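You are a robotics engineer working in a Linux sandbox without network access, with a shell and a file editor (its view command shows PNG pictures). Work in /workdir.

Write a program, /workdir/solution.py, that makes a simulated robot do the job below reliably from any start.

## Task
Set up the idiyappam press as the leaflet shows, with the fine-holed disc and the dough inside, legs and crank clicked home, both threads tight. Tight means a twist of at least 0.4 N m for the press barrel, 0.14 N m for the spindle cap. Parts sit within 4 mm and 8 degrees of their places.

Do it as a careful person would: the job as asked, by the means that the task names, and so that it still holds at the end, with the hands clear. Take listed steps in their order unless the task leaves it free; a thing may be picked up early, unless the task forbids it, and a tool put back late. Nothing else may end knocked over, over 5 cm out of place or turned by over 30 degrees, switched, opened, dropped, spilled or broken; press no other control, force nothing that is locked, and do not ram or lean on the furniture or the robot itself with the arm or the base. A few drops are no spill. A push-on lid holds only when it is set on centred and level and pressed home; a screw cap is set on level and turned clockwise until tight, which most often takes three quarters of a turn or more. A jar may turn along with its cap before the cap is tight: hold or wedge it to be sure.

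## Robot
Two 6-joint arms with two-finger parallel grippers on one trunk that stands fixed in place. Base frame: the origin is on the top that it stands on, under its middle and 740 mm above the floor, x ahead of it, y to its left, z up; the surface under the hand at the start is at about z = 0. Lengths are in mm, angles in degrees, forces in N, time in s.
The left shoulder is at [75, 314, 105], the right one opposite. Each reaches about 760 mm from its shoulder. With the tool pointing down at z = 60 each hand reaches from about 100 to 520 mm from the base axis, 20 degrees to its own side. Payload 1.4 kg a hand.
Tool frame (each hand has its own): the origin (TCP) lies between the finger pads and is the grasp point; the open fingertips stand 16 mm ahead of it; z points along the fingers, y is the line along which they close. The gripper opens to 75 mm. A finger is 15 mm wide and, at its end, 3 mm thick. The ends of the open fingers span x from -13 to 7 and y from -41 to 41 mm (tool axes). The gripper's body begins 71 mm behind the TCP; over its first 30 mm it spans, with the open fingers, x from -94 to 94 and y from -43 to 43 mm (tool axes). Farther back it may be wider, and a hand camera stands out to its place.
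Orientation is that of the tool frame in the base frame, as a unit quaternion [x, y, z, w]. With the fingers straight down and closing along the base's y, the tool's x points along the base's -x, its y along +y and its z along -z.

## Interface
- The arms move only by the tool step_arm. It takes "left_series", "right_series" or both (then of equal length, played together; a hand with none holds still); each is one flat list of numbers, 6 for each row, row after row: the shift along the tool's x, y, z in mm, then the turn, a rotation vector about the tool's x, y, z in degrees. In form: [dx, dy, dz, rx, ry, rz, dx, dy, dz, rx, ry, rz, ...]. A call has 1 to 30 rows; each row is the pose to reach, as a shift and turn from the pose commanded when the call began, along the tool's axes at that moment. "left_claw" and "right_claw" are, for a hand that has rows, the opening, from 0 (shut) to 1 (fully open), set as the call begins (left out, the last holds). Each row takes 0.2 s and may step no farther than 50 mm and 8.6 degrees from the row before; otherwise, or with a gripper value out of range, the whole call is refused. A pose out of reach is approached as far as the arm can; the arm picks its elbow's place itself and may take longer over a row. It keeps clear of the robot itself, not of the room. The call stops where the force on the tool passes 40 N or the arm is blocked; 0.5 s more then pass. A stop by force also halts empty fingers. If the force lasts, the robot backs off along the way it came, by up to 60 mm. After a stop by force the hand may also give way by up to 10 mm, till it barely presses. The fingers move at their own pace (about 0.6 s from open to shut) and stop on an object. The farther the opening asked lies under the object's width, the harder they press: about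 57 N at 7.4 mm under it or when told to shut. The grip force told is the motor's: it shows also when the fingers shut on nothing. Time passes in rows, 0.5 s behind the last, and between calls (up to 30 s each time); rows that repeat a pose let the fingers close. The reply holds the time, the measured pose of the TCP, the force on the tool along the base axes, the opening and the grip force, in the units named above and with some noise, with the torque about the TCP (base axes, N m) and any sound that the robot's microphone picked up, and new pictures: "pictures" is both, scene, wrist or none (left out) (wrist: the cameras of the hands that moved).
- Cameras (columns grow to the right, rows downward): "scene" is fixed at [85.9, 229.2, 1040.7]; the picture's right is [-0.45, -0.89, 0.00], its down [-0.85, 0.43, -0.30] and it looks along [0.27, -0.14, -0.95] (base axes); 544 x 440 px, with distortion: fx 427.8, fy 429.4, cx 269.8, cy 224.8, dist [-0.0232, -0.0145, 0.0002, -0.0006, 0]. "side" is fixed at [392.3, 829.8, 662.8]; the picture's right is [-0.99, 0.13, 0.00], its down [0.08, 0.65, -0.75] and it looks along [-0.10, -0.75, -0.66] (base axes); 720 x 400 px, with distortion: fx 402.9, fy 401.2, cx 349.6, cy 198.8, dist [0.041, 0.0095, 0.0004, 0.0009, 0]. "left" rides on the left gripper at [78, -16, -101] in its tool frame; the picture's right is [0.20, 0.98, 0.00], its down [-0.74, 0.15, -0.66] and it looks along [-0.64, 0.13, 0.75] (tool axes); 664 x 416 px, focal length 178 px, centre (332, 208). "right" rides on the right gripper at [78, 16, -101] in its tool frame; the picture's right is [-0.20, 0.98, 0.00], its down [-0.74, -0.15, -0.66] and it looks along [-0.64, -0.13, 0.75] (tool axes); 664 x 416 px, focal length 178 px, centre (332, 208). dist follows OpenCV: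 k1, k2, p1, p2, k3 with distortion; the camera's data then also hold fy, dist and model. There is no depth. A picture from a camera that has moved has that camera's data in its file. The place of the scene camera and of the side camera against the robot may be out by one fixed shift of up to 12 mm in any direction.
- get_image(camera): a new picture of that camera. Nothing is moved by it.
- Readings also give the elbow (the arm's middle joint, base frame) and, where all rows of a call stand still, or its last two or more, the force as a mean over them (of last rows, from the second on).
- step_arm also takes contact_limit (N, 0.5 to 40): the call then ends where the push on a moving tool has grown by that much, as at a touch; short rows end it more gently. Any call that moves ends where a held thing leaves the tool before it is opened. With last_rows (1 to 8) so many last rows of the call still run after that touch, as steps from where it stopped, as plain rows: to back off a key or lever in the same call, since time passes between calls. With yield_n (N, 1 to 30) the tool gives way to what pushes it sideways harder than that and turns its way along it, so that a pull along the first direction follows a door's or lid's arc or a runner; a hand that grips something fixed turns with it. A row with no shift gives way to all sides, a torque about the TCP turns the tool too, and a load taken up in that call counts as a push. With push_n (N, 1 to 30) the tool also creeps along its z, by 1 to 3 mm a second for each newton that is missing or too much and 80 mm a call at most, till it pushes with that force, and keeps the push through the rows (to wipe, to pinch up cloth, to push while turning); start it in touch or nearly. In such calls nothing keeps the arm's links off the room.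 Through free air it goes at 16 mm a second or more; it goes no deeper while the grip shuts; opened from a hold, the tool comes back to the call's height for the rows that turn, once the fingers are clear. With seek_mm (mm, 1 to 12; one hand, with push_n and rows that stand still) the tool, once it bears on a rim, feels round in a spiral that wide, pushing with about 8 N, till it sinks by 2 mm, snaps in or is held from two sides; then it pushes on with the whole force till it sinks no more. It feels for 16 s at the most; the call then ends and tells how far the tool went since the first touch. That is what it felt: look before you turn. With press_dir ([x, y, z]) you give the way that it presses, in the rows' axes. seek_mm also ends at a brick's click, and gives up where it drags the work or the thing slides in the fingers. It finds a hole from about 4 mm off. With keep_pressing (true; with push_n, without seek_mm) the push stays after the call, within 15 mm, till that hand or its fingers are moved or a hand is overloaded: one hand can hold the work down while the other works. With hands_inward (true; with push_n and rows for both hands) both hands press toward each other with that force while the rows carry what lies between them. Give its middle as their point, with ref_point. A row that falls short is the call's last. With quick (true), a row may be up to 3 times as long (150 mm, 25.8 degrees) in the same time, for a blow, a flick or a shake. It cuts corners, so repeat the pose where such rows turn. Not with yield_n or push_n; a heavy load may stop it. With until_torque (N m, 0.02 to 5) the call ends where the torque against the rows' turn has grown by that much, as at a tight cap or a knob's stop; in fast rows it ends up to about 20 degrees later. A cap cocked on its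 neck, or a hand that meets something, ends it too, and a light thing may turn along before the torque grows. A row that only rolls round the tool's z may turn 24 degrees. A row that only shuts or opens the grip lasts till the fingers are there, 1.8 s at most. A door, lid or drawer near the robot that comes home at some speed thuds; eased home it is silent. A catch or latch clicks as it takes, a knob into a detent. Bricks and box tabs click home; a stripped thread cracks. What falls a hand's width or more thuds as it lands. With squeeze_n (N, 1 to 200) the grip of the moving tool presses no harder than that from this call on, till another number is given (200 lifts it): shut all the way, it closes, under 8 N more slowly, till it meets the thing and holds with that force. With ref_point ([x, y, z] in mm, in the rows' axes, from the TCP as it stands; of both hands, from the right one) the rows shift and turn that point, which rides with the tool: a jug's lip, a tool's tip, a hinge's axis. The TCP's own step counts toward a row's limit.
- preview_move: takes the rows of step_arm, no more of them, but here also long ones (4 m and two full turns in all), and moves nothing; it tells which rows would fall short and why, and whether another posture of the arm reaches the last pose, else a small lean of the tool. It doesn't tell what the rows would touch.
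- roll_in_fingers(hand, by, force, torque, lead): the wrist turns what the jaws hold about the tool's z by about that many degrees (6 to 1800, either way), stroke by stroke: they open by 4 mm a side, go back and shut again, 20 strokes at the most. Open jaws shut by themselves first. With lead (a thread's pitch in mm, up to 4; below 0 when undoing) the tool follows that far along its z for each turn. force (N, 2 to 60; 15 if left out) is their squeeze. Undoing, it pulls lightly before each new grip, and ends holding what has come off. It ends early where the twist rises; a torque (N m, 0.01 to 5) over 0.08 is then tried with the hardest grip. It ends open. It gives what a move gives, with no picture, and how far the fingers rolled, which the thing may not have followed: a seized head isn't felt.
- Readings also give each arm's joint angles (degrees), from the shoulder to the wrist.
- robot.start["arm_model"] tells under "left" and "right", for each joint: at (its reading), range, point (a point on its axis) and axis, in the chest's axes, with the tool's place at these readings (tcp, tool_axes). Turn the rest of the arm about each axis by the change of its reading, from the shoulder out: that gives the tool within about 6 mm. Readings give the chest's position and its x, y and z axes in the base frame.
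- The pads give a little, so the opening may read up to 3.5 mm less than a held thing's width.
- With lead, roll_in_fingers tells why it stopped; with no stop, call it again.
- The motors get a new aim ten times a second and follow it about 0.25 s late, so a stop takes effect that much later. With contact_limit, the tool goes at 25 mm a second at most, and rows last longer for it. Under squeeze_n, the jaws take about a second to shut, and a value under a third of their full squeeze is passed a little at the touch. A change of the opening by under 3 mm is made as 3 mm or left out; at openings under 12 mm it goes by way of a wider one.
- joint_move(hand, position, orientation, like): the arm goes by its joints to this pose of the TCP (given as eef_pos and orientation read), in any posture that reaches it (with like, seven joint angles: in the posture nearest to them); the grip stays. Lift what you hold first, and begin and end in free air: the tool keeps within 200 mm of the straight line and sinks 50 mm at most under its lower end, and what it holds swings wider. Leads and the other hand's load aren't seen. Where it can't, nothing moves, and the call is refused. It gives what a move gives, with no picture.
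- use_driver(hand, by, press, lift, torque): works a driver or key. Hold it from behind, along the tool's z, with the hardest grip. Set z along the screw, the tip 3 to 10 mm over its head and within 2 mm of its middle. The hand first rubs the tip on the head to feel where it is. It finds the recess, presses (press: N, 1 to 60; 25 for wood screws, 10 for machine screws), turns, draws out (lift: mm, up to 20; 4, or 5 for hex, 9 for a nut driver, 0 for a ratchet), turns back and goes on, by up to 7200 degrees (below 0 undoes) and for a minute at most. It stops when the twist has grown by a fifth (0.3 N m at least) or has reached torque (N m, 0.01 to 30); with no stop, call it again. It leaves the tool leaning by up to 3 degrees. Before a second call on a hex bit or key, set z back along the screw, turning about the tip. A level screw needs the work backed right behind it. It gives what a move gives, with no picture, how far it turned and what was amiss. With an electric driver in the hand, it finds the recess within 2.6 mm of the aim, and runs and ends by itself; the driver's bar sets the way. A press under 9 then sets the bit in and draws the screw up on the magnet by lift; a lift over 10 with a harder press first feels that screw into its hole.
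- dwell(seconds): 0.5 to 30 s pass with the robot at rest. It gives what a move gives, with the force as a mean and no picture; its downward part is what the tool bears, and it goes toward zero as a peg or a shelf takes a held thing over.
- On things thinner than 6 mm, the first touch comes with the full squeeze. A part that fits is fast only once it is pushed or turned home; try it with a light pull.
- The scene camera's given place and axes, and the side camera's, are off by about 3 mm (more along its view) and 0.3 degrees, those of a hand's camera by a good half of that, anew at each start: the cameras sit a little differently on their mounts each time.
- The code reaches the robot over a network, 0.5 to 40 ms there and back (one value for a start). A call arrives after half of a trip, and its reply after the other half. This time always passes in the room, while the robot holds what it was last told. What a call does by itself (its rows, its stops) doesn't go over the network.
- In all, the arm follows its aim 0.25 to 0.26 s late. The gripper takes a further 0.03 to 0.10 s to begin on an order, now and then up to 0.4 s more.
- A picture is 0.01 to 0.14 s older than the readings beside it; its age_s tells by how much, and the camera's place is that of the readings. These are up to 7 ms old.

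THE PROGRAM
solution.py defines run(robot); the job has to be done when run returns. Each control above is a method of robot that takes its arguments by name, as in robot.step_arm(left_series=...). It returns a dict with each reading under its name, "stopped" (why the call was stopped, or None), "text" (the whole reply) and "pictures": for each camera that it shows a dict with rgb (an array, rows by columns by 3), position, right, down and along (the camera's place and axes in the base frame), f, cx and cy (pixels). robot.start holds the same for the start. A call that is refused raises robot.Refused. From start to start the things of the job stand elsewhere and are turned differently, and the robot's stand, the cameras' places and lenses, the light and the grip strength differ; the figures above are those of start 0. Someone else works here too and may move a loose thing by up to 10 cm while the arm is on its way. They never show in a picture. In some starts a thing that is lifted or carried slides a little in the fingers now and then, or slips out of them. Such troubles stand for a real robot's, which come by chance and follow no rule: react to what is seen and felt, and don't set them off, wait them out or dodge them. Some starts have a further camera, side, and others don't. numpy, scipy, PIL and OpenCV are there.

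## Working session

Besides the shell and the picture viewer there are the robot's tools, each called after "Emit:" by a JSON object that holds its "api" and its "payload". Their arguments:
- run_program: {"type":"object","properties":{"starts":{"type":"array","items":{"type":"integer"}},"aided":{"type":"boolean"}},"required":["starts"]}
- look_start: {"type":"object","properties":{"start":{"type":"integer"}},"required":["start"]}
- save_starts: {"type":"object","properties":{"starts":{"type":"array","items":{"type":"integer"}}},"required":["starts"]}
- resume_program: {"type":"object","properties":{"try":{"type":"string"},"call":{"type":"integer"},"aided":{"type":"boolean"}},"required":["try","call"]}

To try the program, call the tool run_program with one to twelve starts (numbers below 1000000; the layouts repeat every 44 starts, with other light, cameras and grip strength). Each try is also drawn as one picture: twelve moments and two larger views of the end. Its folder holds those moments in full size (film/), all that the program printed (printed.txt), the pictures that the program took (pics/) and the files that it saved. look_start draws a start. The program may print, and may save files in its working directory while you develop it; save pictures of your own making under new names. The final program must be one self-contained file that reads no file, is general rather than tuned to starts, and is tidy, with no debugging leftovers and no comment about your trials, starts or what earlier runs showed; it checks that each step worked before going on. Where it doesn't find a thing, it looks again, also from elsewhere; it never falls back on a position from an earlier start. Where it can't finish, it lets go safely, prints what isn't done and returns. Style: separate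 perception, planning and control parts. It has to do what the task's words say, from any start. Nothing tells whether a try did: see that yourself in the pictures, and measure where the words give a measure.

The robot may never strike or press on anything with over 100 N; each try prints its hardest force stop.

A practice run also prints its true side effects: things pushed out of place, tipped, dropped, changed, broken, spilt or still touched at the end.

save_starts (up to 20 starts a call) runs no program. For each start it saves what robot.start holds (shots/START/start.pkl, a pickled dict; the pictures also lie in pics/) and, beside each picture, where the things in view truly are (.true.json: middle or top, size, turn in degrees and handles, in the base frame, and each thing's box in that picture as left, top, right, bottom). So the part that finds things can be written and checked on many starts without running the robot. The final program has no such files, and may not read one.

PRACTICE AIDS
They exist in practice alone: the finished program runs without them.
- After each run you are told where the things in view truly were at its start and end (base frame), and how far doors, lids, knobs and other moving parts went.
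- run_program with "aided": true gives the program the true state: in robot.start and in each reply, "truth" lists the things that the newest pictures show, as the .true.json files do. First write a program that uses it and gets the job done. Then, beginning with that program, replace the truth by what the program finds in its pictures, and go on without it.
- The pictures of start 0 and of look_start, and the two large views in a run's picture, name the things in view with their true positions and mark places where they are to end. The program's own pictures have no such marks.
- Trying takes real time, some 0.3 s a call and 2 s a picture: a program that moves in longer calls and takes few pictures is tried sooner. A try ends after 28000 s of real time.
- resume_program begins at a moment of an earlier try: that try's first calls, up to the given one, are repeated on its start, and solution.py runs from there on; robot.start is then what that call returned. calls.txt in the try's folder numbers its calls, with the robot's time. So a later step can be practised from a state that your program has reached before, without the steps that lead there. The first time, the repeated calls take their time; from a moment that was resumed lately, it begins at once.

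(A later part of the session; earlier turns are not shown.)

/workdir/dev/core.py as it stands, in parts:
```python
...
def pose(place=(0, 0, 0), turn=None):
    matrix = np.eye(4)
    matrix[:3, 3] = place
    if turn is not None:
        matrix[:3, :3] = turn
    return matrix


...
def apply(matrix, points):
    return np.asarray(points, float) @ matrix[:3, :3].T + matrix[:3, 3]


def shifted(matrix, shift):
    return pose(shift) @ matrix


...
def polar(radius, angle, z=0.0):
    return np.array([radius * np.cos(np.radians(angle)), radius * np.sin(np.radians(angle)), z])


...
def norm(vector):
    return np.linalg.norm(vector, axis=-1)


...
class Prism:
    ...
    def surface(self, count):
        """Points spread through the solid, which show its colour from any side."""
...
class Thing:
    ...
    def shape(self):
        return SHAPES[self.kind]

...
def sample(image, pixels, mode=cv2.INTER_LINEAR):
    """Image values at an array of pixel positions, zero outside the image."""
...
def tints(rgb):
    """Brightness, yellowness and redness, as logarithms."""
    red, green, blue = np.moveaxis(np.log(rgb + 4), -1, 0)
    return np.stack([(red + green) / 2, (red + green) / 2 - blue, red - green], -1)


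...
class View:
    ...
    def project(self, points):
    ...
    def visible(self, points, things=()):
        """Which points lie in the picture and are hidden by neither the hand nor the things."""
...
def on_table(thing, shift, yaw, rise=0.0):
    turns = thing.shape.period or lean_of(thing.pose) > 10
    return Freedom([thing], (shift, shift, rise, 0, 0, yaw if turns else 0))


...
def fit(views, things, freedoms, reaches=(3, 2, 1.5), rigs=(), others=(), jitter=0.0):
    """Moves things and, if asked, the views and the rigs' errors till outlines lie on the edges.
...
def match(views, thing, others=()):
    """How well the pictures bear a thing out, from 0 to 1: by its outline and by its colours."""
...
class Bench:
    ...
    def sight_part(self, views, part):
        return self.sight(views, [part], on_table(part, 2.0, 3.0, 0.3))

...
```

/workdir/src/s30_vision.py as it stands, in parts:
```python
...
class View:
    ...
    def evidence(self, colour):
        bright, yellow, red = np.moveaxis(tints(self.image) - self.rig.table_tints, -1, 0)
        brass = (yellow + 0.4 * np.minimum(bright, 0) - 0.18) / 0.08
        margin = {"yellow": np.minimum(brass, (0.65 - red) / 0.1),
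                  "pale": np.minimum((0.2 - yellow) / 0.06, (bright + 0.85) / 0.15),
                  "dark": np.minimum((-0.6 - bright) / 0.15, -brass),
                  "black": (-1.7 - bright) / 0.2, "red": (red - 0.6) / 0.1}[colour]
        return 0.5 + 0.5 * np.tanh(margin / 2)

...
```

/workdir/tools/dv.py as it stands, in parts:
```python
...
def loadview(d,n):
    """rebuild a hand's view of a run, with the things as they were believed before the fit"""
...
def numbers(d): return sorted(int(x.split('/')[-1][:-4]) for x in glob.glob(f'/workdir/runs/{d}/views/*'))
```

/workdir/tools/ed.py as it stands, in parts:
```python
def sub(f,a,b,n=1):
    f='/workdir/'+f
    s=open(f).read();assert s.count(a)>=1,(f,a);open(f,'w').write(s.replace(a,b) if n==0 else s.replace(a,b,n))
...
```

```bash
cd /workdir && cat src/s70_control.py src/s80_job.py
```

```text
# ======================================================================================
# Control
# ======================================================================================

class Stopped(Setback):
    """A move was refused, or ended before its last row."""


class Arm:
    """One arm: the aim given to its motors, their readings, and the true pose of its tool."""

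    OPENING = 75.0
    STIFFNESS = np.radians([80.0, 80.0, 80.0, 10.0, 10.0, 10.0])    # N m for each degree of lag
    FRICTION = np.array([0.17, 0.55, 0.42, 0.38, 0.28, 0.3])        # degrees of lag lost to friction

    def __init__(self, body, name):
        self.body, self.name = body, name
        self.sign = 1 if name == "right" else -1
        self.kinematics = Kinematics((60, -300 * self.sign, 105))
        start = body.robot.start
        self.read(start)
        self.aim = self.joints.copy()
        self.rig = Rig(inverse(self.kinematics.tool(self.joints)) @ camera_pose(start["pictures"][name]),
                       self.kinematics)
        self.held, self.grip = None, None  # the part in the fingers, and its pose in the tool's frame
        self.adrift = True                 # whether the robot's aim may differ from the one kept here
        self.squeeze = 200.0
        self.trim = np.zeros(6)            # joint errors that the last picture showed
        self.learnt = np.zeros((2, 6))     # further lag met in each way of each joint

    @property
    def load(self):
        return HANDLING[self.held.kind].mass if self.held else 0.0

    def read(self, reply):
        """Takes in a reply; the joint angles are sharpened by the reading of the tool's pose."""
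        def value(key):
            return np.array(reply[f"{self.name}_{key}"], float)

        angles = value("joint angles")[[0, 1, 3, 4, 5, 6]] - (0, 0, 90, 0, 90, 0)
        angles *= (self.sign, 1, 1, 1, self.sign, self.sign)
        tool = self.kinematics.tool(angles)
        miss = np.r_[value("eef_pos") - tool[:3, 3],
                     rotvec(Rotation.from_quat(value("orientation")).as_matrix() @ tool[:3, :3].T)]
        weight = np.repeat([0.4, 0.8], 3)
        rows = self.kinematics.jacobian(angles, tool[:3, 3]) * weight[:, None]
        self.joints = angles + np.linalg.solve(rows.T @ rows + np.eye(6), rows.T @ (miss * weight))
        self.gap, self.force, self.torque = float(value("finger_gap")), value("contact_force"), value("torque")

    def drag(self):
        """The way in which each motor pulls its link, from -1 to 1."""
        return np.tanh((self.aim - self.joints - self.lead(self.joints)) / 0.1)

    def links(self):
        """Joint angles as the links stand, before the rig's constant errors."""
        return self.joints + self.rig.bend(self.joints, self.drag(), self.load)

    @property
    def tool(self):
        return self.rig.chain(self.links() + self.trim)[2]

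    def foot_height(self):
        """How high the foot of the held part is."""
        return (self.tool @ self.grip)[2, 3]

    def motors(self, tool):
        """Motor angles that bring the tool to a true pose."""
        q = self.kinematics.joints(inverse(self.rig.foot()) @ tool) - self.rig.errors[:6] - self.trim
        return q - self.rig.bend(q, 0.0, self.load)

    def rows(self, aims):
        back = inverse(self.kinematics.tool(self.aim))
        steps = [back @ self.kinematics.tool(q) for q in aims]
        return [float(x) for step in steps for x in (*step[:3, 3], *rotvec(step))]

    def play(self, aims, gap=None, **options):
        """Sends the motors through a list of aims."""
        if gap is not None:
            options[f"{self.name}_claw"] = float(np.clip(gap / self.OPENING, 0, 1))
        aims = np.clip(aims, self.kinematics.LOW + 0.5, self.kinematics.HIGH - 0.5)
        for first in range(0, len(aims), 30):
            part = aims[first:first + 30]
            options[f"{self.name}_series"] = self.rows(part)
            reply = self.body.call("step_arm", **options)
            self.aim = part[-1]
            if reply["stopped"] or "out of reach" in reply["text"]:
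                self.aim, self.adrift = self.joints.copy(), True
                raise Stopped(reply["stopped"] or "a pose was out of reach")

    def set_fingers(self, gap, squeeze=200.0):
        options = {"squeeze_n": squeeze} if squeeze != self.squeeze else {}
        self.squeeze = squeeze
        self.play([self.aim] * (9 if squeeze < 60 else 5), gap, **options)

    def anchor(self):
        """In free air, makes the robot's aim and the one kept here the same."""
        tool = self.kinematics.tool(self.aim)
        self.body.call("joint_move", hand=self.name, position=tool[:3, 3].tolist(),
                       orientation=Rotation.from_matrix(tool[:3, :3]).as_quat().tolist())
        self.adrift = False

    def between(self, start, end, speed):
        """Aims from one to another, straight in the joints, no farther apart than speed (mm)."""
        tools = [self.kinematics.tool(start + (end - start) * share) for share in np.linspace(0, 1, 9)]
        steps = [inverse(a) @ b for a, b in zip(tools, tools[1:])]
        count = 8 * max(max(norm(step[:3, 3]) / speed, norm(rotvec(step)) / min(speed / 4, 7.5))
                        for step in steps)
        count = max(int(np.ceil(count)), 1)
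        return [start + (end - start) * (i + 1) / count for i in range(count)]

    def follow(self, corners, speed=35.0, rest=1, **options):
        """Moves through a list of motor angles."""
        aims = [self.aim]
        for corner in corners:
            aims += self.between(aims[-1], corner, speed)
        self.play(aims[1:] + aims[-1:] * rest, **options)

    def lead(self, q, point=(0, 0, 0), force=(0, 0, 0), torque=(0, 0, 0)):
        """By how much the aim must lead the motors to bear the load and to exert a wrench."""
        points, axes, tool = self.rig.chain(q)
        weight = self.kinematics.gravity(q, self.load) - self.kinematics.gravity(q)
        push = np.cross(axes, apply(tool, point) - points) @ force / 1000
        return (push + axes @ torque - weight) / self.STIFFNESS

    def aim_for(self, tool, *wrench):
        q = self.motors(tool)
        return q + self.lead(q, *wrench)

    def go(self, tools, speed=35.0, **options):
        """Moves through a list of true poses."""
        self.learnt[:] = 0
        self.follow([self.aim_for(tool) for tool in tools], speed, **options)

    def approach(self, tool, point=TIP, speed=10.0, **options):
        """A short move to a true pose that allows for friction; a point of the tool is exact.

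        The wrist joints jerk when they start, so small errors of theirs are left to the arm.
        """
        change = self.motors(tool) - self.motors(self.tool)
        spot = apply(self.kinematics.tool(self.joints), point)
        jacobian = self.kinematics.jacobian(self.joints, spot)[:3]
        left = change[3:] * (abs(change[3:]) < 0.6)
        change += np.r_[np.linalg.solve(jacobian[:, :3], jacobian[:, 3:] @ left), -left]
        moving = np.r_[norm(jacobian.T[:3]) * abs(change[:3]) > 0.3, change[3:] != 0]
        way = np.sign(change)
        goal = self.joints + change + self.rig.PLAY * (way - self.drag())
        side = (way > 0).astype(int), np.arange(6)
        aim = goal + self.lead(goal) + way * self.FRICTION + self.learnt[side]
        self.follow([np.where(moving, aim, self.aim)], speed, **options)
        self.learnt[side] = (self.learnt[side] + 0.7 * moving * (goal - self.joints)).clip(-0.7, 0.7)

    def press(self, tools, force, speed=12.0, **options):
        """Moves through true poses with a lead that presses down at the tip."""
        self.follow([self.aim_for(tool, TIP, -force * UP) for tool in tools], speed, **options)

    def view(self):
        """A new picture of the hand's camera; fitting it goes on to correct the arm's trim."""
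        view = View(self.body.picture(self.name), self.rig, self.links(), gripper_hulls(self.gap, grown=2))
        view.jitter = self.trim = self.trim.copy()
        view.update()
        return view


class Body:
    """The robot: both arms, the scene camera and the microphone."""

    def __init__(self, robot):
        self.robot, self.heard = robot, ""
        self.arms = [Arm(self, name) for name in ("left", "right")]
        self.scene_rig = Rig(camera_pose(robot.start["pictures"]["scene"]))

    def call(self, control, **arguments):
        try:
            reply = getattr(self.robot, control)(**arguments)
        except self.robot.Refused as refusal:
            raise Stopped(f"the robot refused a move: {refusal}") from None
        for arm in self.arms:
            arm.read(reply)
        self.heard += str(reply.get("heard") or "")
        return reply

    def picture(self, camera):
        return self.robot.get_image(camera=camera)["pictures"][camera]

    def scene(self):
        return View(self.picture("scene"), self.scene_rig)
# ======================================================================================
# The job
# ======================================================================================

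HOSTS = {"leg": "board", "dish": "board", "bracket": "board", "disc": "bracket", "barrel": "bracket",
         "dough": "barrel", "piston": "barrel", "cap": "barrel", "crank": "cap"}
THREADS = {"barrel": dict(twist=0.55, push=17.0), "cap": dict(twist=0.28, push=8.0)}
CLICKING = ("leg", "crank")
ATTEMPTS = 5
HOPS = [polar(radius, angle) for radius, angle in ((0, 0), (0, 0), (1.5, 0), (1.5, 180), (1.5, 90), (1.5, 270))]


class Job:
    """Builds the press step by step, and checks each step."""

    def __init__(self, robot):
        self.body = Body(robot)
        self.arms, self.bench, self.out = self.body.arms, None, None

    # ---- getting about ----

    def space(self, arm):
        if self.bench is None:
            return Space([], 480, 125)
        return Space(self.bench.without(arm.held), self.bench.extent(0)[1, 0])

    def travel(self, arm, tool, gap=None):
        """Takes a hand through free air to a pose; the other one makes way first."""
        if self.out not in (None, arm):
            self.park()
        self.out = arm
        arm.trim, arm.learnt[:] = np.zeros(6), 0
        hulls = hand_hulls(max(arm.gap, gap or 0))
        if arm.held:
            hulls += Thing(arm.held.kind, arm.grip).hulls()
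        corners = route(arm, self.space(arm), hulls, arm.aim, arm.aim_for(tool))
        arm.follow(corners, 28 if arm.held else 45, rest=2, gap=gap)

    def park(self):
        if self.out:
            self.travel(self.out, rest_pose(self.out))
            self.out = None

    def rise(self, arm, height, speed=15.0):
        """Lifts a hand straight up, leaning it further where it would not reach otherwise."""
        tools, tool = [], arm.tool
        for lift in np.linspace(0, height, 2 + int(height / 15))[1:]:
            point = apply(tool, TIP) + lift * UP
            tilt = least_tilt(arm, [(point, heading_of(tool))], tilt_of(tool), 1.0)
            if tilt is not None:
                lean = polar(tilt_of(tool) - tilt, heading_of(tool) + 90)
                tools.append(turn_about(point, lean) @ shifted(tool, lift * UP))
        arm.go(tools, speed)

    # ---- looking over the table ----

    def survey(self):
        for arm in self.arms:
            arm.aim = arm.motors(shifted(arm.tool, 15 * UP))
            arm.anchor()
            self.travel(arm, rest_pose(arm))
        self.out = None
        scene = self.body.scene()
        bench, views = Bench(scene), []
        for arm in self.arms:
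            taken = []
            for tool in survey_poses(arm, self.space(arm), bench.board.place):
                self.travel(arm, tool)
                taken.append(arm.view())
            self.park()
            bench.calibrate(arm.rig, taken, scene)
            views += taken
        bench.adjust([scene, *views], (4, 3, 2))
        bench.find_kit(views)
        bench.adjust([scene, *views], (3, 2, 1.5))
        self.bench = bench

    # ---- taking a part ----

    def take(self, grasp, part):
        arm, how = grasp.arm, HANDLING[part.kind]
        lift = lift_of(self.bench, part)
        self.travel(arm, grasp.tool(part.place + lift * UP), how.opening)
        for height in (*np.arange(lift, 30, -15), 22, 10, 4, 0):
            if height != lift:
                arm.approach(grasp.tool(part.place + height * UP))
            if height in (lift, 10) and self.bench.sight_part([arm.view()], part) < SEEN:
                raise Setback(f"the {part.kind} is not where it was")
        arm.set_fingers(0, how.squeeze)
        self.check_gap(arm, part)
        grip = inverse(arm.tool) @ part.pose
        if not how.offset:
            grip[1, 3] -= apply(grip, how.height * UP)[1]
        arm.held, arm.grip = part, grip
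        self.rise(arm, lift)
        self.check_gap(arm, part)

    @staticmethod
    def check_gap(arm, part):
        width = HANDLING[part.kind].width
        if abs(arm.gap - width) > (1.6 if width < 5 else 5.0):
            raise Setback(f"the fingers do not hold the {part.kind}")

    def let_go(self, arm, gap):
        arm.press([arm.tool], 0.0)
        if arm.held:
            arm.held.pose = arm.tool @ arm.grip
        arm.held = None
        arm.set_fingers(gap, arm.squeeze)

    # ---- setting it in ----

    def goal(self, kind, spot):
        """The pose that a part is to have in the press."""
        board = self.bench.board
        place = self.bench.fitted(HOSTS[kind]).place + board.pose[:3, :3] @ spot
        return upright((*place[:2], HANDLING[kind].home), yaw_of(board.pose) + 13 * (kind == "barrel"))

    def aim_in(self, arm, spot, heading, height):
        """The tool's pose that has the held part upright over its goal, its foot at a height."""
        goal = self.goal(arm.held.kind, spot)
        yaw = yaw_of(tool_turn(heading, tilt_of(arm.tool)) @ arm.grip[:3, :3])
        if arm.held.kind == "bracket":
            yaw += wrap(yaw_of(goal) - yaw, 120)
        return upright((*goal[:2, 3], height), yaw) @ inverse(arm.grip)

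    def sight_both(self, arm):
        """Refits the held part and the press in one picture."""
        self.check_gap(arm, arm.held)
        view = arm.view()
        quality, grip = sight_held(view, arm.held, arm.grip, [])
        if quality < SEEN:
            raise Setback(f"the {arm.held.kind} does not show in the fingers")
        arm.grip = grip
        if self.bench.sight_press([view], [arm.held]) < SEEN:
            raise Setback("the press is not where it was")

    def set_in(self, arm, spot, heading):
        kind = arm.held.kind
        how = HANDLING[kind]
        top = how.entry + ABOVE_ENTRY
        self.body.heard = ""

        def tool(height):
            return self.aim_in(arm, spot, heading, height)

        self.travel(arm, tool(top))
        for hop in HOPS:
            self.sight_both(arm)
            for height in (10, 5):
                arm.approach(shifted(tool(how.entry + height), hop), arm.grip[:3, 3])
            self.sight_both(arm)
            if self.lower(arm, lambda height: shifted(tool(height), hop)):
                break
            self.rise(arm, top - arm.foot_height())
        else:
            raise Setback(f"the {kind} does not go in")
        if kind in CLICKING:
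            self.click(arm, tool(how.home), how.push)
        part = arm.held
        self.let_go(arm, how.parting)
        self.rise(arm, max(how.entry + ABOVE_ENTRY - how.let_go, 25))
        goal = self.goal(kind, spot)
        part.pose = upright((*goal[:2, 3], how.let_go if kind in THREADS else how.home), yaw_of(part.pose))
        self.confirm(arm, part)

    @staticmethod
    def lower(arm, tool):
        """Lowers the held part into the press, pushing where it catches; tells whether it went in."""
        how = HANDLING[arm.held.kind]
        start = how.entry + 5
        for height in np.linspace(start, how.let_go, 1 + int(np.ceil((start - how.let_go) / 6)))[1:]:
            if arm.foot_height() > height + 1.5 or height == how.let_go:
                arm.approach(tool(height), arm.grip[:3, 3])
            level = arm.foot_height()
            if level > height + 3 and how.push:
                arm.learnt[:] = 0
                for force in np.arange(3, min(how.push, 12) + 1, 3):
                    arm.press([tool(level - 2)], force, rest=2)
                    if arm.foot_height() < level - 2.5:
                        break
                else:
                    return level < how.entry - 5
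            elif level > height + 6:
                return False
        if how.push:
            arm.press([tool(how.let_go)], min(how.push, 6), rest=2)
        return arm.foot_height() < how.let_go + (6 if arm.held.kind in CLICKING else 3)

    def click(self, arm, tool, most):
        for force in np.arange(10, most + 7, 3):
            if "snap" in self.body.heard:
                return
            arm.press([tool], force, rest=2)
        if "snap" not in self.body.heard:
            raise Setback(f"the {arm.held.kind} does not click home")

    def confirm(self, arm, part):
        quality, seen = self.bench.sight_fitted([arm.view()], part)
        if norm((seen.place - part.place)[:2]) > 3 and quality > SEEN:
            part.pose = upright((*seen.place[:2], part.place[2]), yaw_of(seen.pose))
            raise Setback(f"the {part.kind} sits off its place")
        if quality > SEEN:
            part.pose = upright((*seen.place[:2], part.place[2]), yaw_of(seen.pose))
        self.bench.loose.remove(part)
        self.bench.press.append(part)

    def fit_part(self, kind, spot):
        part = min((thing for thing in self.bench.loose if thing.kind == kind), key=lambda thing: thing.place[0])
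        grasp, turn = plan_transfer(self.arms, self.bench, part, self.goal(kind, spot))
        self.take(grasp, part)
        self.set_in(grasp.arm, spot, grasp.heading + turn)

    # ---- screwing ----

    def screw(self, kind):
        part, how, thread = self.bench.fitted(kind), HANDLING[kind], THREADS[kind]
        grasp = plan_regrip(self.arms, self.bench, part, thread["push"], STROKE)
        arm = grasp.arm
        self.travel(arm, grasp.tool(part.place + 25 * UP), how.opening)
        if self.bench.sight_press([arm.view()]) < SEEN:
            raise Setback("the press is not where it was")
        arm.approach(grasp.tool(part.place + 12 * UP))
        turned, free, twist = 0.0, [0.12], 0.0
        while turned < 1700:
            for height in (4, 1, 0):
                arm.approach(grasp.tool(part.place + height * UP))
            arm.set_fingers(0)
            self.check_gap(arm, part)
            angle, start = 0.0, heading_of(arm.tool)
            while angle < STROKE + 10 * (twist > 0.13) and twist < thread["twist"]:
                step = 2.0 if twist > 0.13 else 8.0 if turned + angle > 850 else 24.0
                push = thread["push"] if twist > 0.13 else 4.5
                foot = np.r_[part.place[:2], apply(arm.tool, TIP)[2] - how.height]
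                arm.press([grasp.tool(foot, -a) for a in np.arange(angle + step, angle, -8)[::-1]], push, 24.0, rest=2)
                angle += step
                twist = arm.torque[2] - np.median(free)
                if twist < 0.13:
                    free.append(arm.torque[2])
            self.let_go(arm, how.opening)
            made = wrap(start - heading_of(arm.tool))
            turned += made
            part.pose = upright((*part.place[:2], max(how.let_go - turned / 180, how.home)), yaw_of(part.pose) - made)
            if twist >= thread["twist"]:
                break
            arm.go([grasp.tool(part.place + 6 * UP, -a) for a in np.linspace(angle, 0, 7)])
        else:
            raise Setback(f"the {kind} does not get tight")
        self.rise(arm, 25)
        view = arm.view()
        self.bench.sight_press([view])
        self.bench.sight_part([view], part)

    def steps(self):
        spots = sorted(LEG_SPOTS, key=lambda spot: -apply(self.bench.board.pose, spot)[0])
        for kind, spot in [("leg", spot) for spot in spots] + [(kind, np.zeros(3)) for kind in list(HOSTS)[1:]]:
            yield f"set in the {kind}", functools.partial(self.fit_part, kind, spot)
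            if kind in THREADS:
                yield f"screw the {kind} tight", functools.partial(self.screw, kind)

    def work(self, first=0):
        if self.bench is None:
            self.survey()
        for number, (name, step) in list(enumerate(self.steps()))[first:]:
            self.begin(number, name)
            for attempt in range(ATTEMPTS):
                try:
                    step()
                    break
                except Setback:
                    if attempt == ATTEMPTS - 1:
                        raise
                    self.recover()
        self.park()

    def recover(self):
        arm = self.out
        if arm.held and abs(arm.gap - HANDLING[arm.held.kind].width) > (1.6 if arm.held.kind == "dish" else 5):
            arm.held = None
        if arm.held:
            raise Setback("still holding")
        arm.set_fingers(max(arm.gap, 30), 200.0)
        self.rise(arm, 40)
        if arm.adrift:
            arm.anchor()
        self.park()
        self.look_again()

    def look_again(self):
        pass

    def begin(self, number, name):
        pass


def run(robot):
    Job(robot).work()
```

```bash
cd /workdir && cat dev/wrap.py tools/dv.py tools/build.py tools/rec.py tools/tw.sh tools/ed.py; ls runs | tail -20; ls tmp | head -80
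```

```text
# ---------------- development wrapper (never part of the final file) ----------------
import os, pickle, time, traceback, sys, json
np.set_printoptions(precision=1, suppress=True, linewidth=220)
NAMES={'round press board':'board','noodle dish':'dish','three-cornered bracket':'bracket','rice dough roll':'dough','brass piston':'piston','press leg':'leg','press barrel':'barrel','spindle cap':'cap','press crank':'crank','dark tray':'tray','fine-holed disc':'disc','slotted disc':'disc','star-holed disc':'disc'}
class D: n=0;truth=[];job=None;depth=0;clock=0;views=0;rec=None
def say(*a):
    with open('out.txt','a') as f: print(f'{D.n:4d}','  '*D.depth,*[round(float(x),2) if isinstance(x,(float,np.floating)) else x for x in a],file=f)
def true_place(t):
    k=NAMES[t['name']];P=upright([*t['centre'][:2],t['foot_top_z'][0]],t['yaw'])
    return (P@pose([{'barrel':-21.5,'crank':-27}.get(k,0),-15.5*(k=='bracket'),0]))[:3,3]
def vs(th):
    c=[t for t in D.truth if NAMES.get(t['name'])==th.kind]
    if not c: return f'{th.kind}@{th.place}'
    t=min(c,key=lambda t:norm(true_place(t)-th.place))
    return f"{th.kind}@{th.place} err{th.place-true_place(t)} yaw{wrap(yaw_of(th.pose)-t['yaw'],th.shape.period or 1e-3):.1f} tilt {lean_of(th.pose):.1f}/{t.get('tilt')}"
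class Proxy:
    def __init__(s,robot): s._r=robot;s.start=robot.start;s.Refused=robot.Refused
    def __getattr__(s,name):
        def f(**kw):
            D.n+=1
            try: r=getattr(s._r,name)(**kw)
            except s.Refused as e: say('REFUSED',name,e);raise
            if r.get('truth') and name=='get_image': D.truth=r['truth']
            D.clock=r.get('clock',D.clock)
            ex=[l for l in r['text'].split('\n') if not l.startswith(('left_','right_','chest','clock')) and 'joints allow' not in l]
            if name!='get_image' and ex: say('>',ex)
            pickle.dump((D.n,name,kw,{k:v for k,v in r.items() if k not in('pictures','text')}),D.rec);D.rec.flush()
            return r
        return f
def hook(cls,name,before=None,after=None,nest=False):
    g=getattr(cls,name) if cls else globals()[name]
    def f(*a,**k):
        if before: before(*a,**k)
        D.depth+=nest
        try: r=g(*a,**k)
        finally: D.depth-=nest
        if after: after(r,*a,**k)
        return r
    setattr(cls,name,f) if cls else globals().__setitem__(name,f)
def snap(f,extra=None):
    j=D.job;r=j.body.robot;j.body.robot=None
    pickle.dump((D.n,j,extra),open(f,'wb'));j.body.robot=r
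def saved_view(v,arm):
    j=D.job;os.makedirs('views',exist_ok=True)
    things=[(t.kind,t.pose) for t in j.bench.things] if j.bench else []
    pickle.dump(dict(n=D.n,arm=arm.name,links=arm.links(),trim=arm.trim,gap=arm.gap,mount=arm.rig.mount,errors=arm.rig.errors,tints=arm.rig.table_tints,things=things,press=[t in j.bench.press for t in j.bench.things] if j.bench else [],held=(j.bench.things.index(arm.held),arm.grip) if arm.held else None,truth=D.truth,f=v.focal,c=v.centre,dist=v.dist),open(f'views/{D.n}.pkl','wb'))
hook(Arm,'view',after=saved_view)
hook(Arm,'approach',after=lambda r,a,T,p=TIP,*x,**k:say('approach z',apply(T,p)[2],'miss',apply(a.tool,p)-apply(T,p),rotvec(a.tool[:3,:3]@T[:3,:3].T),'F',a.force,'gap',a.gap))
hook(Arm,'press',after=lambda r,a,T,F,*x,**k:say('press',F,'hd',heading_of(T[-1]),'lag',wrap(heading_of(a.tool)-heading_of(T[-1])),'miss',apply(a.tool,TIP)-apply(T[-1],TIP),'z',(a.tool@a.grip)[2,3] if a.held else apply(a.tool,TIP)[2],'F',a.force,'M',a.torque[2],'gap',a.gap))
hook(Arm,'set_fingers',after=lambda r,a,g,*x,**k:say('fingers',g,'->',a.gap))
hook(Job,'travel',after=lambda r,j,a,T,*x,**k:say('travel',a.name,apply(T,TIP),round(heading_of(T)),round(tilt_of(T)),'gap',a.gap))
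hook(Bench,'sight_part',after=lambda r,b,v,p:say('sight_part',r,vs(p),'trim',v[-1].jitter*10))
hook(Bench,'sight_press',after=lambda r,b,v,*x:say('sight_press',r,vs(b.board),'|',vs(b.press[-1]),'trim',v[-1].jitter*10))
hook(Bench,'sight_fitted',after=lambda r,b,v,p:say('sight_fitted',r[0],vs(r[1]),'off',r[1].place-p.place))
hook(None,'sight_held',after=lambda r,v,p,g,*x:say('sight_held',r[0],vs(p),'moved',(v.tool@r[1]-v.tool@g)[:3,3],rotvec(r[1][:3,:3]@g[:3,:3].T)))
hook(Job,'survey',after=lambda r,j:[say('found',vs(t)) for t in j.bench.things]+[say(a.name,a.rig.errors) for a in j.arms]+[say('cpu',time.process_time())])
hook(Job,'begin',before=lambda j,n,name:(say('=== STEP',n,name,'clock',D.clock,'cpu',time.process_time()),snap(f'step{n}.pkl')))
def look_again(j):
    j.body.scene();T=D.truth;b=j.bench
    tr=[t for t in T if t['name']=='dark tray']
    off=np.mean([min((x.place-true_place(t) for x in b.trays),key=norm) for t in tr],0)*[1,1,0]
    for th in b.press+b.loose+b.spares:
        c=[t for t in T if NAMES.get(t['name'])==th.kind and not any(o is not th and o.kind==th.kind and norm(o.place-off-true_place(t))<6 for o in b.things)]
        if not c: say('UNSEEN',th.kind);continue
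        t=min(c,key=lambda t:norm(true_place(t)+off-th.place))
        if norm(true_place(t)+off-th.place)>4 or t['tilt']>3 or th in b.loose and th.place[2]>15:
            say('CHANGED',th.kind,th.place,'->',t['centre'],t['yaw'],t['tilt'],t['foot_top_z']);print('CHANGED',D.n,th.kind,th.place-off,'->',t['centre'],t['tilt'],t['foot_top_z'])
            if t['tilt']>10: raise RuntimeError('tipped')
            th.pose=upright(true_place(t)+off,t['yaw'])
Job.look_again=look_again
_init=Setback.__init__
def _setback(s,*a): Exception.__init__(s,*a);say('!!! SETBACK',*a);print(D.n,str(a[0])[:70])
Setback.__init__=_setback
def run(robot):
    D.rec=open('rec.pkl','wb');p=Proxy(robot);first=0
    sys.modules['__main__'].__dict__.update({k:v for k,v in globals().items() if isinstance(v,type)})
    import types;m=types.ModuleType(Job.__module__);m.__dict__.update(globals());sys.modules[Job.__module__]=m
    if os.path.exists('/workdir/dev/resume.json') and 'scene' not in robot.start.get('pictures',{}):
        d,first=json.load(open('/workdir/dev/resume.json'))
        D.n,D.job,_=pickle.load(open(f'/workdir/runs/{d}/step{first}.pkl','rb'));D.job.body.robot=p
    else: D.job=Job(p)
    try: D.job.work(first);say('END clock',D.clock,'cpu',time.process_time())
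    except Exception as e:
        say(traceback.format_exc());print('FAILED',D.n,repr(e));snap('fail.pkl')
"""dev helpers on top of core"""
import sys,pickle,json,glob,time
sys.path.insert(0,'/workdir/dev');sys.path.insert(0,'/workdir/tools')
from core import *
np.set_printoptions(precision=2,suppress=True,linewidth=200)
NAMES={'round press board':'board','noodle dish':'dish','three-cornered bracket':'bracket','rice dough roll':'dough','brass piston':'piston','press leg':'leg','press barrel':'barrel','spindle cap':'cap','press crank':'crank','dark tray':'tray','fine-holed disc':'disc','slotted disc':'disc','star-holed disc':'disc'}
def from_truth(T):
    out=[]
    for t in T:
        if t['name'] not in NAMES: continue
        k=NAMES[t['name']];P=upright([*t['centre'][:2],t['foot_top_z'][0]],t['yaw'])
        P=P@pose([{'barrel':-21.5,'crank':-27}.get(k,0),-15.5*(k=='bracket'),0])
        th=Thing(k,P);th.name=t['name'];out.append(th)
    return out
def virtual(view,X,half=60,s=6,things=(),others=(),gamma=.7,up=UP):
    c=view.eye;X=np.array(X,float);z=X-c;D=norm(z);z=z/D
    x=np.cross(z,up);x/=norm(x);y=np.cross(z,x)
    n=int(half*s);g=(np.arange(2*n)-n)/s;u,v=np.meshgrid(g,g)
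    im=sample(view.image,view.project(X+u[...,None]*x+v[...,None]*y),cv2.INTER_CUBIC)[:,:,::-1]
    im=np.ascontiguousarray((255*(im.clip(0,255)/255)**gamma).astype(np.uint8))
    for th in things:
        p,_=view.contour(th,[*things,*others],2000);w=apply(th.pose,p)-c
        for a in np.c_[w@x,w@y]/(w@z)[:,None]*D*s+n: cv2.circle(im,(int(round(a[0])),int(round(a[1]))),1 if s>3 else 0,(255,0,255),-1)
    return im
def overlay(view,things,s=1):
    im=cv2.resize(np.ascontiguousarray((255*(view.image[:,:,::-1].clip(0,255)/255)**.7).astype(np.uint8)),None,fx=s,fy=s)
    for th in things:
        p,_=view.contour(th,things,2000)
        for a in (view.project(apply(th.pose,p))+.5)*s-.5: cv2.circle(im,(int(round(a[0])),int(round(a[1]))),0,(255,0,255),-1)
    return im
def sheet(ims,cols,f='/workdir/tmp/a.png'):
    H=max(i.shape[0] for i in ims);W=max(i.shape[1] for i in ims)
    ims=[np.pad(i,((0,H-i.shape[0]),(0,W-i.shape[1]),(0,0))) for i in ims]
    while len(ims)%cols: ims.append(ims[0]*0)
    cv2.imwrite(f,np.vstack([np.hstack(ims[r:r+cols]) for r in range(0,len(ims),cols)]))
def label(im,t): cv2.putText(im,str(t),(4,14),0,.45,(0,0,255));return im
KIN={'left':Kinematics([60,300,105]),'right':Kinematics([60,-300,105])}
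def oldviews(run,lenses,tags=None):
    import kin
    log,pics=pickle.load(open(run+'/log.pkl','rb'));V=[]
    for p in pics:
        h=p['cam']
        if h not in KIN or (tags and p['tag'] not in tags): continue
        st=p['state'];K=KIN[h];T=pose(st[h+'_eef_pos'],Rotation.from_quat(st[h+'_orientation']).as_matrix())
        if h not in lenses: lenses[h]=Rig(inverse(T)@camera_pose(p),K)
        L=lenses[h];q=(K.joints(T)+kin.canon(h,st[h+'_joint angles']))/2
        drag=np.tanh((kin.ik(h,*p['cmd'][h])-q)/.15)
        v=View(p,L,q+L.bend(q,drag));v.own_hulls=gripper_hulls(np.eye(4),st[h+'_finger_gap']);v.h=h;v.tag=p['tag'];V.append(v)
    return V
def survey(s,run='020'):
    D=pickle.load(open(f'/workdir/runs/{run}_start{s}/survey.pkl','rb'));V=[];T=[];rigs={}
    for d in D:
        if d['h']=='scene': v=View(d['pic'],Rig(camera_pose(d['pic'])))
        else:
            if d['h'] not in rigs: rigs[d['h']]=Rig(d['rig'].mount,KIN[d['h']])
            v=View(d['pic'],rigs[d['h']],d['links'],gripper_hulls(d['gap'],2))
        v.h=d['h'];v.gap=d.get('gap');V.append(v)
        for t in d['truth']:
            if not any(o['name']==t['name'] and o['centre']==t['centre'] for o in T): T.append(t)
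    return V,rigs,from_truth(T)
def loadview(d,n):
    """rebuild a hand's view of a run, with the things as they were believed before the fit"""
    s=pickle.load(open(f'/workdir/runs/{d}/views/{n}.pkl','rb'))
    num=lambda x:int(x.split('/')[-1].split('_')[0].split('.')[0])
    P=sorted([x for h in('left','right') for x in glob.glob(f"/workdir/runs/{d}/pics/*_{h}.png")],key=num);N=sorted(map(num,glob.glob(f'/workdir/runs/{d}/views/*')))
    f=P[N.index(n)-len(N)]
    pic=dict(rgb=cv2.imread(f)[:,:,::-1],f=s['f'][0],fy=s['f'][1],cx=s['c'][0]+.5,cy=s['c'][1]+.5,dist=s['dist'])
    rig=Rig(s['mount'],KIN[s['arm']]);rig.errors[:]=s['errors'];rig.table_tints=s['tints']
    v=View(pic,rig,s['links'],gripper_hulls(s['gap'],2));v.jitter=s['trim'].copy();v.update()
    T=[Thing(k,p.copy()) for k,p in s['things']];B=Bench.__new__(Bench)
    B.trays=[t for t in T if t.kind=='tray'];B.press=[t for t,p in zip(T,s['press']) if p];B.loose=[t for t in T if t not in B.trays+B.press];B.spares=[]
    v.bench=B;v.held=None;v.truth=s['truth'];v.gap=s['gap'];v.n=n
    if s['held']: v.held=T[s['held'][0]];v.grip=s['held'][1].copy();v.held.pose=v.tool@v.grip
    return v
def crop(v,X,half=70,s=4,things=(),others=(),gamma=.7):
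    c=v.project(np.array(X,float)).round().astype(int);g=(np.arange(2*half*s)+.5)/s-half-.5
    px=np.stack(np.meshgrid(g+c[0],g+c[1]),-1)
    im=np.ascontiguousarray((255*(sample(v.image,px,cv2.INTER_CUBIC)[:,:,::-1].clip(0,255)/255)**gamma).astype(np.uint8))
    for th in things:
        p,_=v.contour(th,[*things,*others],2000)
        for a in (v.project(apply(th.pose,p))-c+half+.5)*s-.5: cv2.circle(im,(int(round(a[0])),int(round(a[1]))),1,(255,0,255),-1)
    return im
def true_place(t):
    k=NAMES[t['name']];P=upright([*t['centre'][:2],t['foot_top_z'][0]],t['yaw'])
    return (P@pose([{'barrel':-21.5,'crank':-27}.get(k,0),-15.5*(k=='bracket'),0]))[:3,3]
def true_of(v,th):
    c=[t for t in v.truth if NAMES.get(t['name'])==th.kind]
    return min(c,key=lambda t:norm(true_place(t)-th.place)) if c else None
def numbers(d): return sorted(int(x.split('/')[-1][:-4]) for x in glob.glob(f'/workdir/runs/{d}/views/*'))
import glob,sys
src='\n\n'.join(open(f).read() for f in sorted(glob.glob('/workdir/src/s*.py')))
open('/workdir/dev/core.py','w').write(src)
if len(sys.argv)>1:
    extra='' if sys.argv[1]=='final' else ''.join('\n\n'+open(f).read() for f in sys.argv[1:])
    open('/workdir/solution.py','w').write(src+extra)
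import pickle
def rec(d):
    out={};f=open(f'/workdir/runs/{d}/rec.pkl','rb')
    while True:
        try: n,name,kw,r=pickle.load(f);out[n]=(name,kw,r)
        except EOFError: return out
# usage: tw.sh run step : readings of the last strokes
sed -n "/STEP $2 /,/STEP $(($2+1)) /p" runs/$1/out.txt | grep -e 'press [1-9]' -e 'fingers 0' | awk '/fingers/{printf "\n";next} {printf "%s%s/%s ",($3>5?"*":""),$7,$(NF-2)}' | tail -${3:-3}; echo
def sub(f,a,b,n=1):
    f='/workdir/'+f
    s=open(f).read();assert s.count(a)>=1,(f,a);open(f,'w').write(s.replace(a,b) if n==0 else s.replace(a,b,n))
def cut(f,a,b,new):
    """replace from the start of a to the start of b (b None: to the end)"""
    f='/workdir/'+f
    s=open(f).read();i=s.index(a);j=len(s) if b is None else s.index(b,i+1);open(f,'w').write(s[:i]+new+s[j:])
020_start0
020_start1
020_start13
020_start2
020_start3
020_start4
020_start5
020_start6
020_start8
020_start9
021_start0
021_start1
021_start2
021_start3
022_start0
022_start1
022_start2
022_start3
022_start4
022_start5
a.png
a13.png
a3.png
b.png
c.py
c2.py
c3.py
c4.py
c5.py
c6.py
c7.py
f0.pkl
f1.pkl
f13.pkl
f2.pkl
f3.pkl
f5.pkl
f8.pkl
f9.pkl
fing.py
held.py
k.py
k2.py
k3.py
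kit.py
l.py
leg.py
o1
o2
pl.py
v.py
```

View /workdir/start0/pics/000_scene.png

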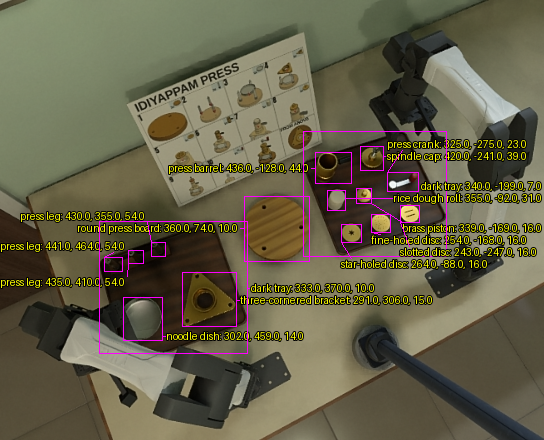

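```bash
cd /workdir && ls runs/022_start2 runs/022_start2/film; cat tmp/held.py; cat start0/pics/000_scene.json | head -50; ls shots | head -30
```

```text
runs/022_start2:
calls.txt
film
film.png
out.txt
pics
printed.txt
rec.pkl
solution.py
step0.pkl
step1.pkl
step10.pkl
step11.pkl
step12.pkl
step2.pkl
step3.pkl
step4.pkl
step5.pkl
step6.pkl
step7.pkl
step8.pkl
step9.pkl
views

runs/022_start2/film:
00_0s.png
01_37s.png
02_64s.png
03_133s.png
04_194s.png
05_241s.png
06_331s.png
07_408s.png
08_564s.png
09_774s.png
10_857s.png
11_983s.png
import sys;sys.path.insert(0,'tools')
from dv import *
rows={}
for d in sys.argv[1:]:
    last=None
    for n in numbers(d)[20:]:
        s=pickle.load(open(f'runs/{d}/views/{n}.pkl','rb'))
        if not s['held']: last=None;continue
        v=loadview(d,n);p=v.held
        if last is None: last=v.grip.copy()
        if v.bench.sight_press([v],[p])<.45: continue
        t=true_of(v,p);tb=true_of(v,v.bench.board)
        if not t or not tb: continue
        off=v.bench.board.place-true_place(tb);R=rot([0,0,heading_of(v.tool)]);out=[]
        mid=(0,0,47) if p.kind=='leg' else (0,0,0)
        def err(): return R.T@(apply(p.pose,mid)-mid-off-true_place(t))
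        p.pose=v.tool@last;out+=[*err(),match([v],p)]
        for spread,reaches in (((.6,.3,.5,.4,1,.5),(2.5,2,1.5)),((1,.5,.5,.5,1.5,.5),(3,2,1.5))):
            if p.kind=='dish': spread=(1.5,.7,1,3,3,2)
            p.pose=v.tool@last;fit([v],[p],[Freedom([p],spread,upright(apply(v.tool,TIP),heading_of(v.tool)))],reaches)
            out+=[*err(),match([v],p)]
        rows.setdefault(p.kind,[]).append(out)
for k,A in rows.items():
    A=np.array(A);print(k,len(A),'\n mean',A.mean(0),'\n sd  ',A.std(0),'\n minq',A.min(0)[3::4],'max|e|',abs(A).max(0)[[0,1,2,4,5,6]])
{"position": [85.9, 229.2, 1040.7], "right": [-0.4477, -0.8942, 0.0], "down": [-0.8518, 0.4265, -0.3041], "along": [0.272, -0.1362, -0.9526], "f": 427.8, "cx": 269.8, "cy": 224.8, "fy": 429.4, "dist": [-0.0232, -0.0145, 0.0002, -0.0006, 0], "model": "radial", "age_s": 0.086}0
1
10
11
12
13
14
15
16
17
18
19
2
3
4
5
6
7
8
9
```

```bash
cd /workdir && export OMP_NUM_THREADS=1 && cat > tmp/thr.py <<'EOF'
import sys,re;sys.path.insert(0,'tools')
from dv import *
import core
rows={};rng=np.random.default_rng(0)
for d in sys.argv[1:]:
    N=set(numbers(d))
    for l in open(f'runs/{d}/out.txt'):
        m=re.match(r'\s*(\d+)\s+sight_part ([\d.]+) (\w+)@\[\s*([-\d.]+)\s+([-\d.]+)\s+([-\d.]+)',l)
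        if not m or int(m[1]) not in N: continue
        v=loadview(d,int(m[1]));P=np.array([float(m[i]) for i in(4,5,6)])
        p=min((t for t in v.bench.things if t.kind==m[3]),key=lambda t:norm(t.place-P))
        if p in v.bench.press: continue
        q=v.bench.sight_part([v],p);good=p.pose.copy()
        br=np.nan
        if p.kind=='leg':
            pts=apply(p.pose,p.shape.solids[1].surface(16));br=np.median((tints(sample(v.image,v.project(pts)))-v.rig.table_tints)[:,0])
            tr=min(v.bench.trays,key=lambda t:norm(t.place-p.place));pts=apply(tr.pose,tr.shape.solids[0].surface(60));pts=pts[v.visible(pts,v.bench.things)]
            print(d,m[1],round(q,2),'collar',round(br,2),'tray',np.median((tints(sample(v.image,v.project(pts)))-v.rig.table_tints)[:,0]).round(2))
        bad=[]
        for k in range(4):
            p.pose=shifted(good,polar(rng.uniform(12,30) if k<2 else rng.uniform(30,70),rng.uniform(0,360)))
            fit([v],[p],[on_table(p,2,3,.3)],(4,2.5,1.5));
            if norm(p.place-good[:3,3])>4: bad.append(match([v],p,v.bench.things))
        rows.setdefault(p.kind,[]).append((q,bad))
for k,A in rows.items():
    g=np.array([a[0] for a in A]);b=np.concatenate([a[1] for a in A])
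    print(k,len(g),'true min/med',g.min().round(2),np.median(g).round(2),'false 50/90/max',np.percentile(b,[50,90,100]).round(2))
EOF
python tmp/thr.py 022_start{0,1,2,3,4,5}
```

```text
022_start0 50 0.46 collar -1.75 tray -1.05
022_start0 53 0.54 collar -1.92 tray -1.12
022_start0 76 0.35 collar -1.28 tray -0.89
022_start0 79 0.46 collar -1.47 tray -0.95
022_start0 102 0.4 collar -1.29 tray -0.93
022_start0 105 0.5 collar -1.43 tray -0.99
022_start1 50 0.47 collar -1.55 tray -1.3
022_start1 53 0.47 collar -1.53 tray -1.17
022_start1 87 0.4 collar -1.48 tray -1.1
022_start1 90 0.48 collar -1.59 tray -1.08
022_start2 50 0.41 collar -1.31 tray -1.16
022_start2 53 0.47 collar -1.45 tray -1.12
022_start2 76 0.41 collar -1.28 tray -1.05
022_start2 79 0.46 collar -1.42 tray -1.15
022_start2 102 0.38 collar -1.23 tray -0.98
022_start2 105 0.41 collar -1.33 tray -0.97
022_start3 50 0.43 collar -1.36 tray -0.98
022_start3 53 0.53 collar -1.69 tray -1.09
022_start3 75 0.43 collar -1.52 tray -1.07
022_start3 78 0.52 collar -1.71 tray -1.05
022_start3 101 0.42 collar -1.68 tray -1.01
022_start3 104 0.48 collar -1.75 tray -0.98
022_start4 50 0.3 collar -1.23 tray -1.0
022_start4 53 0.37 collar -1.43 tray -1.11
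022_start5 50 0.48 collar -1.58 tray -0.99
022_start5 53 0.54 collar -1.94 tray -0.93
022_start5 81 0.32 collar -1.15 tray -1.01
022_start5 84 0.35 collar -1.18 tray -0.93
leg 28 true min/med 0.3 0.45 false 50/90/max [0.07 0.16 0.25]
dish 6 true min/med 0.65 0.75 false 50/90/max [0.07 0.13 0.18]
bracket 6 true min/med 0.61 0.67 false 50/90/max [0.11 0.14 0.18]
disc 6 true min/med 0.69 0.8 false 50/90/max [0.11 0.16 0.21]
barrel 6 true min/med 0.56 0.61 false 50/90/max [0.12 0.17 0.22]
dough 6 true min/med 0.72 0.76 false 50/90/max [0.1  0.21 0.25]
piston 6 true min/med 0.77 0.79 false 50/90/max [0.05 0.12 0.17]
cap 4 true min/med 0.6 0.65 false 50/90/max [0.09 0.22 0.28]
crank 4 true min/med 0.52 0.58 false 50/90/max [0.09 0.16 0.18]
```

```bash
cd /workdir && export OMP_NUM_THREADS=1 && cat tmp/kit.py; python - <<'EOF'
import sys;sys.path.insert(0,'tools')
from ed import *
sub('src/s30_vision.py','"black": (-1.7 - bright) / 0.2','"black": (-1.25 - bright) / 0.2')
EOF
python tools/build.py; python tmp/thr.py 022_start{0,1,2,3,4,5} | grep '^leg'
```

```text
import sys;sys.path.insert(0,'tools')
from dv import *
for s in sys.argv[1:]:
    V,rigs,T,things=pickle.load(open(f'tmp/f{s}.pkl','rb'));H=[v for v in V if v.joints is not None]
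    others=[t for t in things if t.kind!='leg']
    r=standing(H,'leg',WORK_AREA,7,others,6);print(s,[(round(q,2),round(min(norm(t.place-l.place) for l in things if l.kind=='leg'),1)) for q,t in r])
leg 28 true min/med 0.41 0.58 false 50/90/max [0.1  0.22 0.32]
```

```bash
cd /workdir && export OMP_NUM_THREADS=1 && sed -i 's/H=\[v for v in V if v.joints is not None\]/H=[v for v in V if v.joints is not None];[v.maps.clear() for v in V]/' tmp/kit.py && python tmp/kit.py 0 1 2 3 5 8 9 13
```

```text
0 [(0.67, np.float64(0.1)), (0.64, np.float64(0.1)), (0.63, np.float64(0.2)), (0.32, np.float64(14.5)), (0.28, np.float64(19.2)), (0.22, np.float64(38.2))]
1 [(0.65, np.float64(0.0)), (0.61, np.float64(0.0)), (0.61, np.float64(0.3)), (0.31, np.float64(14.7)), (0.27, np.float64(20.2)), (0.26, np.float64(35.8))]
2 [(0.66, np.float64(0.1)), (0.64, np.float64(0.2)), (0.63, np.float64(0.2)), (0.35, np.float64(7.4)), (0.29, np.float64(14.8)), (0.28, np.float64(13.5))]
3 [(0.67, np.float64(0.1)), (0.66, np.float64(0.2)), (0.65, np.float64(0.1)), (0.32, np.float64(13.7)), (0.27, np.float64(18.8)), (0.25, np.float64(34.2))]
5 [(0.65, np.float64(0.1)), (0.62, np.float64(0.1)), (0.61, np.float64(0.1)), (0.25, np.float64(15.0)), (0.25, np.float64(14.5)), (0.24, np.float64(15.1))]
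8 [(0.59, np.float64(0.2)), (0.59, np.float64(0.1)), (0.55, np.float64(0.1)), (0.33, np.float64(17.7)), (0.31, np.float64(21.0)), (0.3, np.float64(15.8))]
9 [(0.66, np.float64(0.0)), (0.66, np.float64(0.1)), (0.64, np.float64(0.1)), (0.25, np.float64(14.9)), (0.22, np.float64(16.2)), (0.18, np.float64(15.9))]
13 [(0.6, np.float64(0.2)), (0.6, np.float64(0.2)), (0.56, np.float64(0.1)), (0.23, np.float64(20.8)), (0.23, np.float64(20.7)), (0.17, np.float64(17.6))]
```

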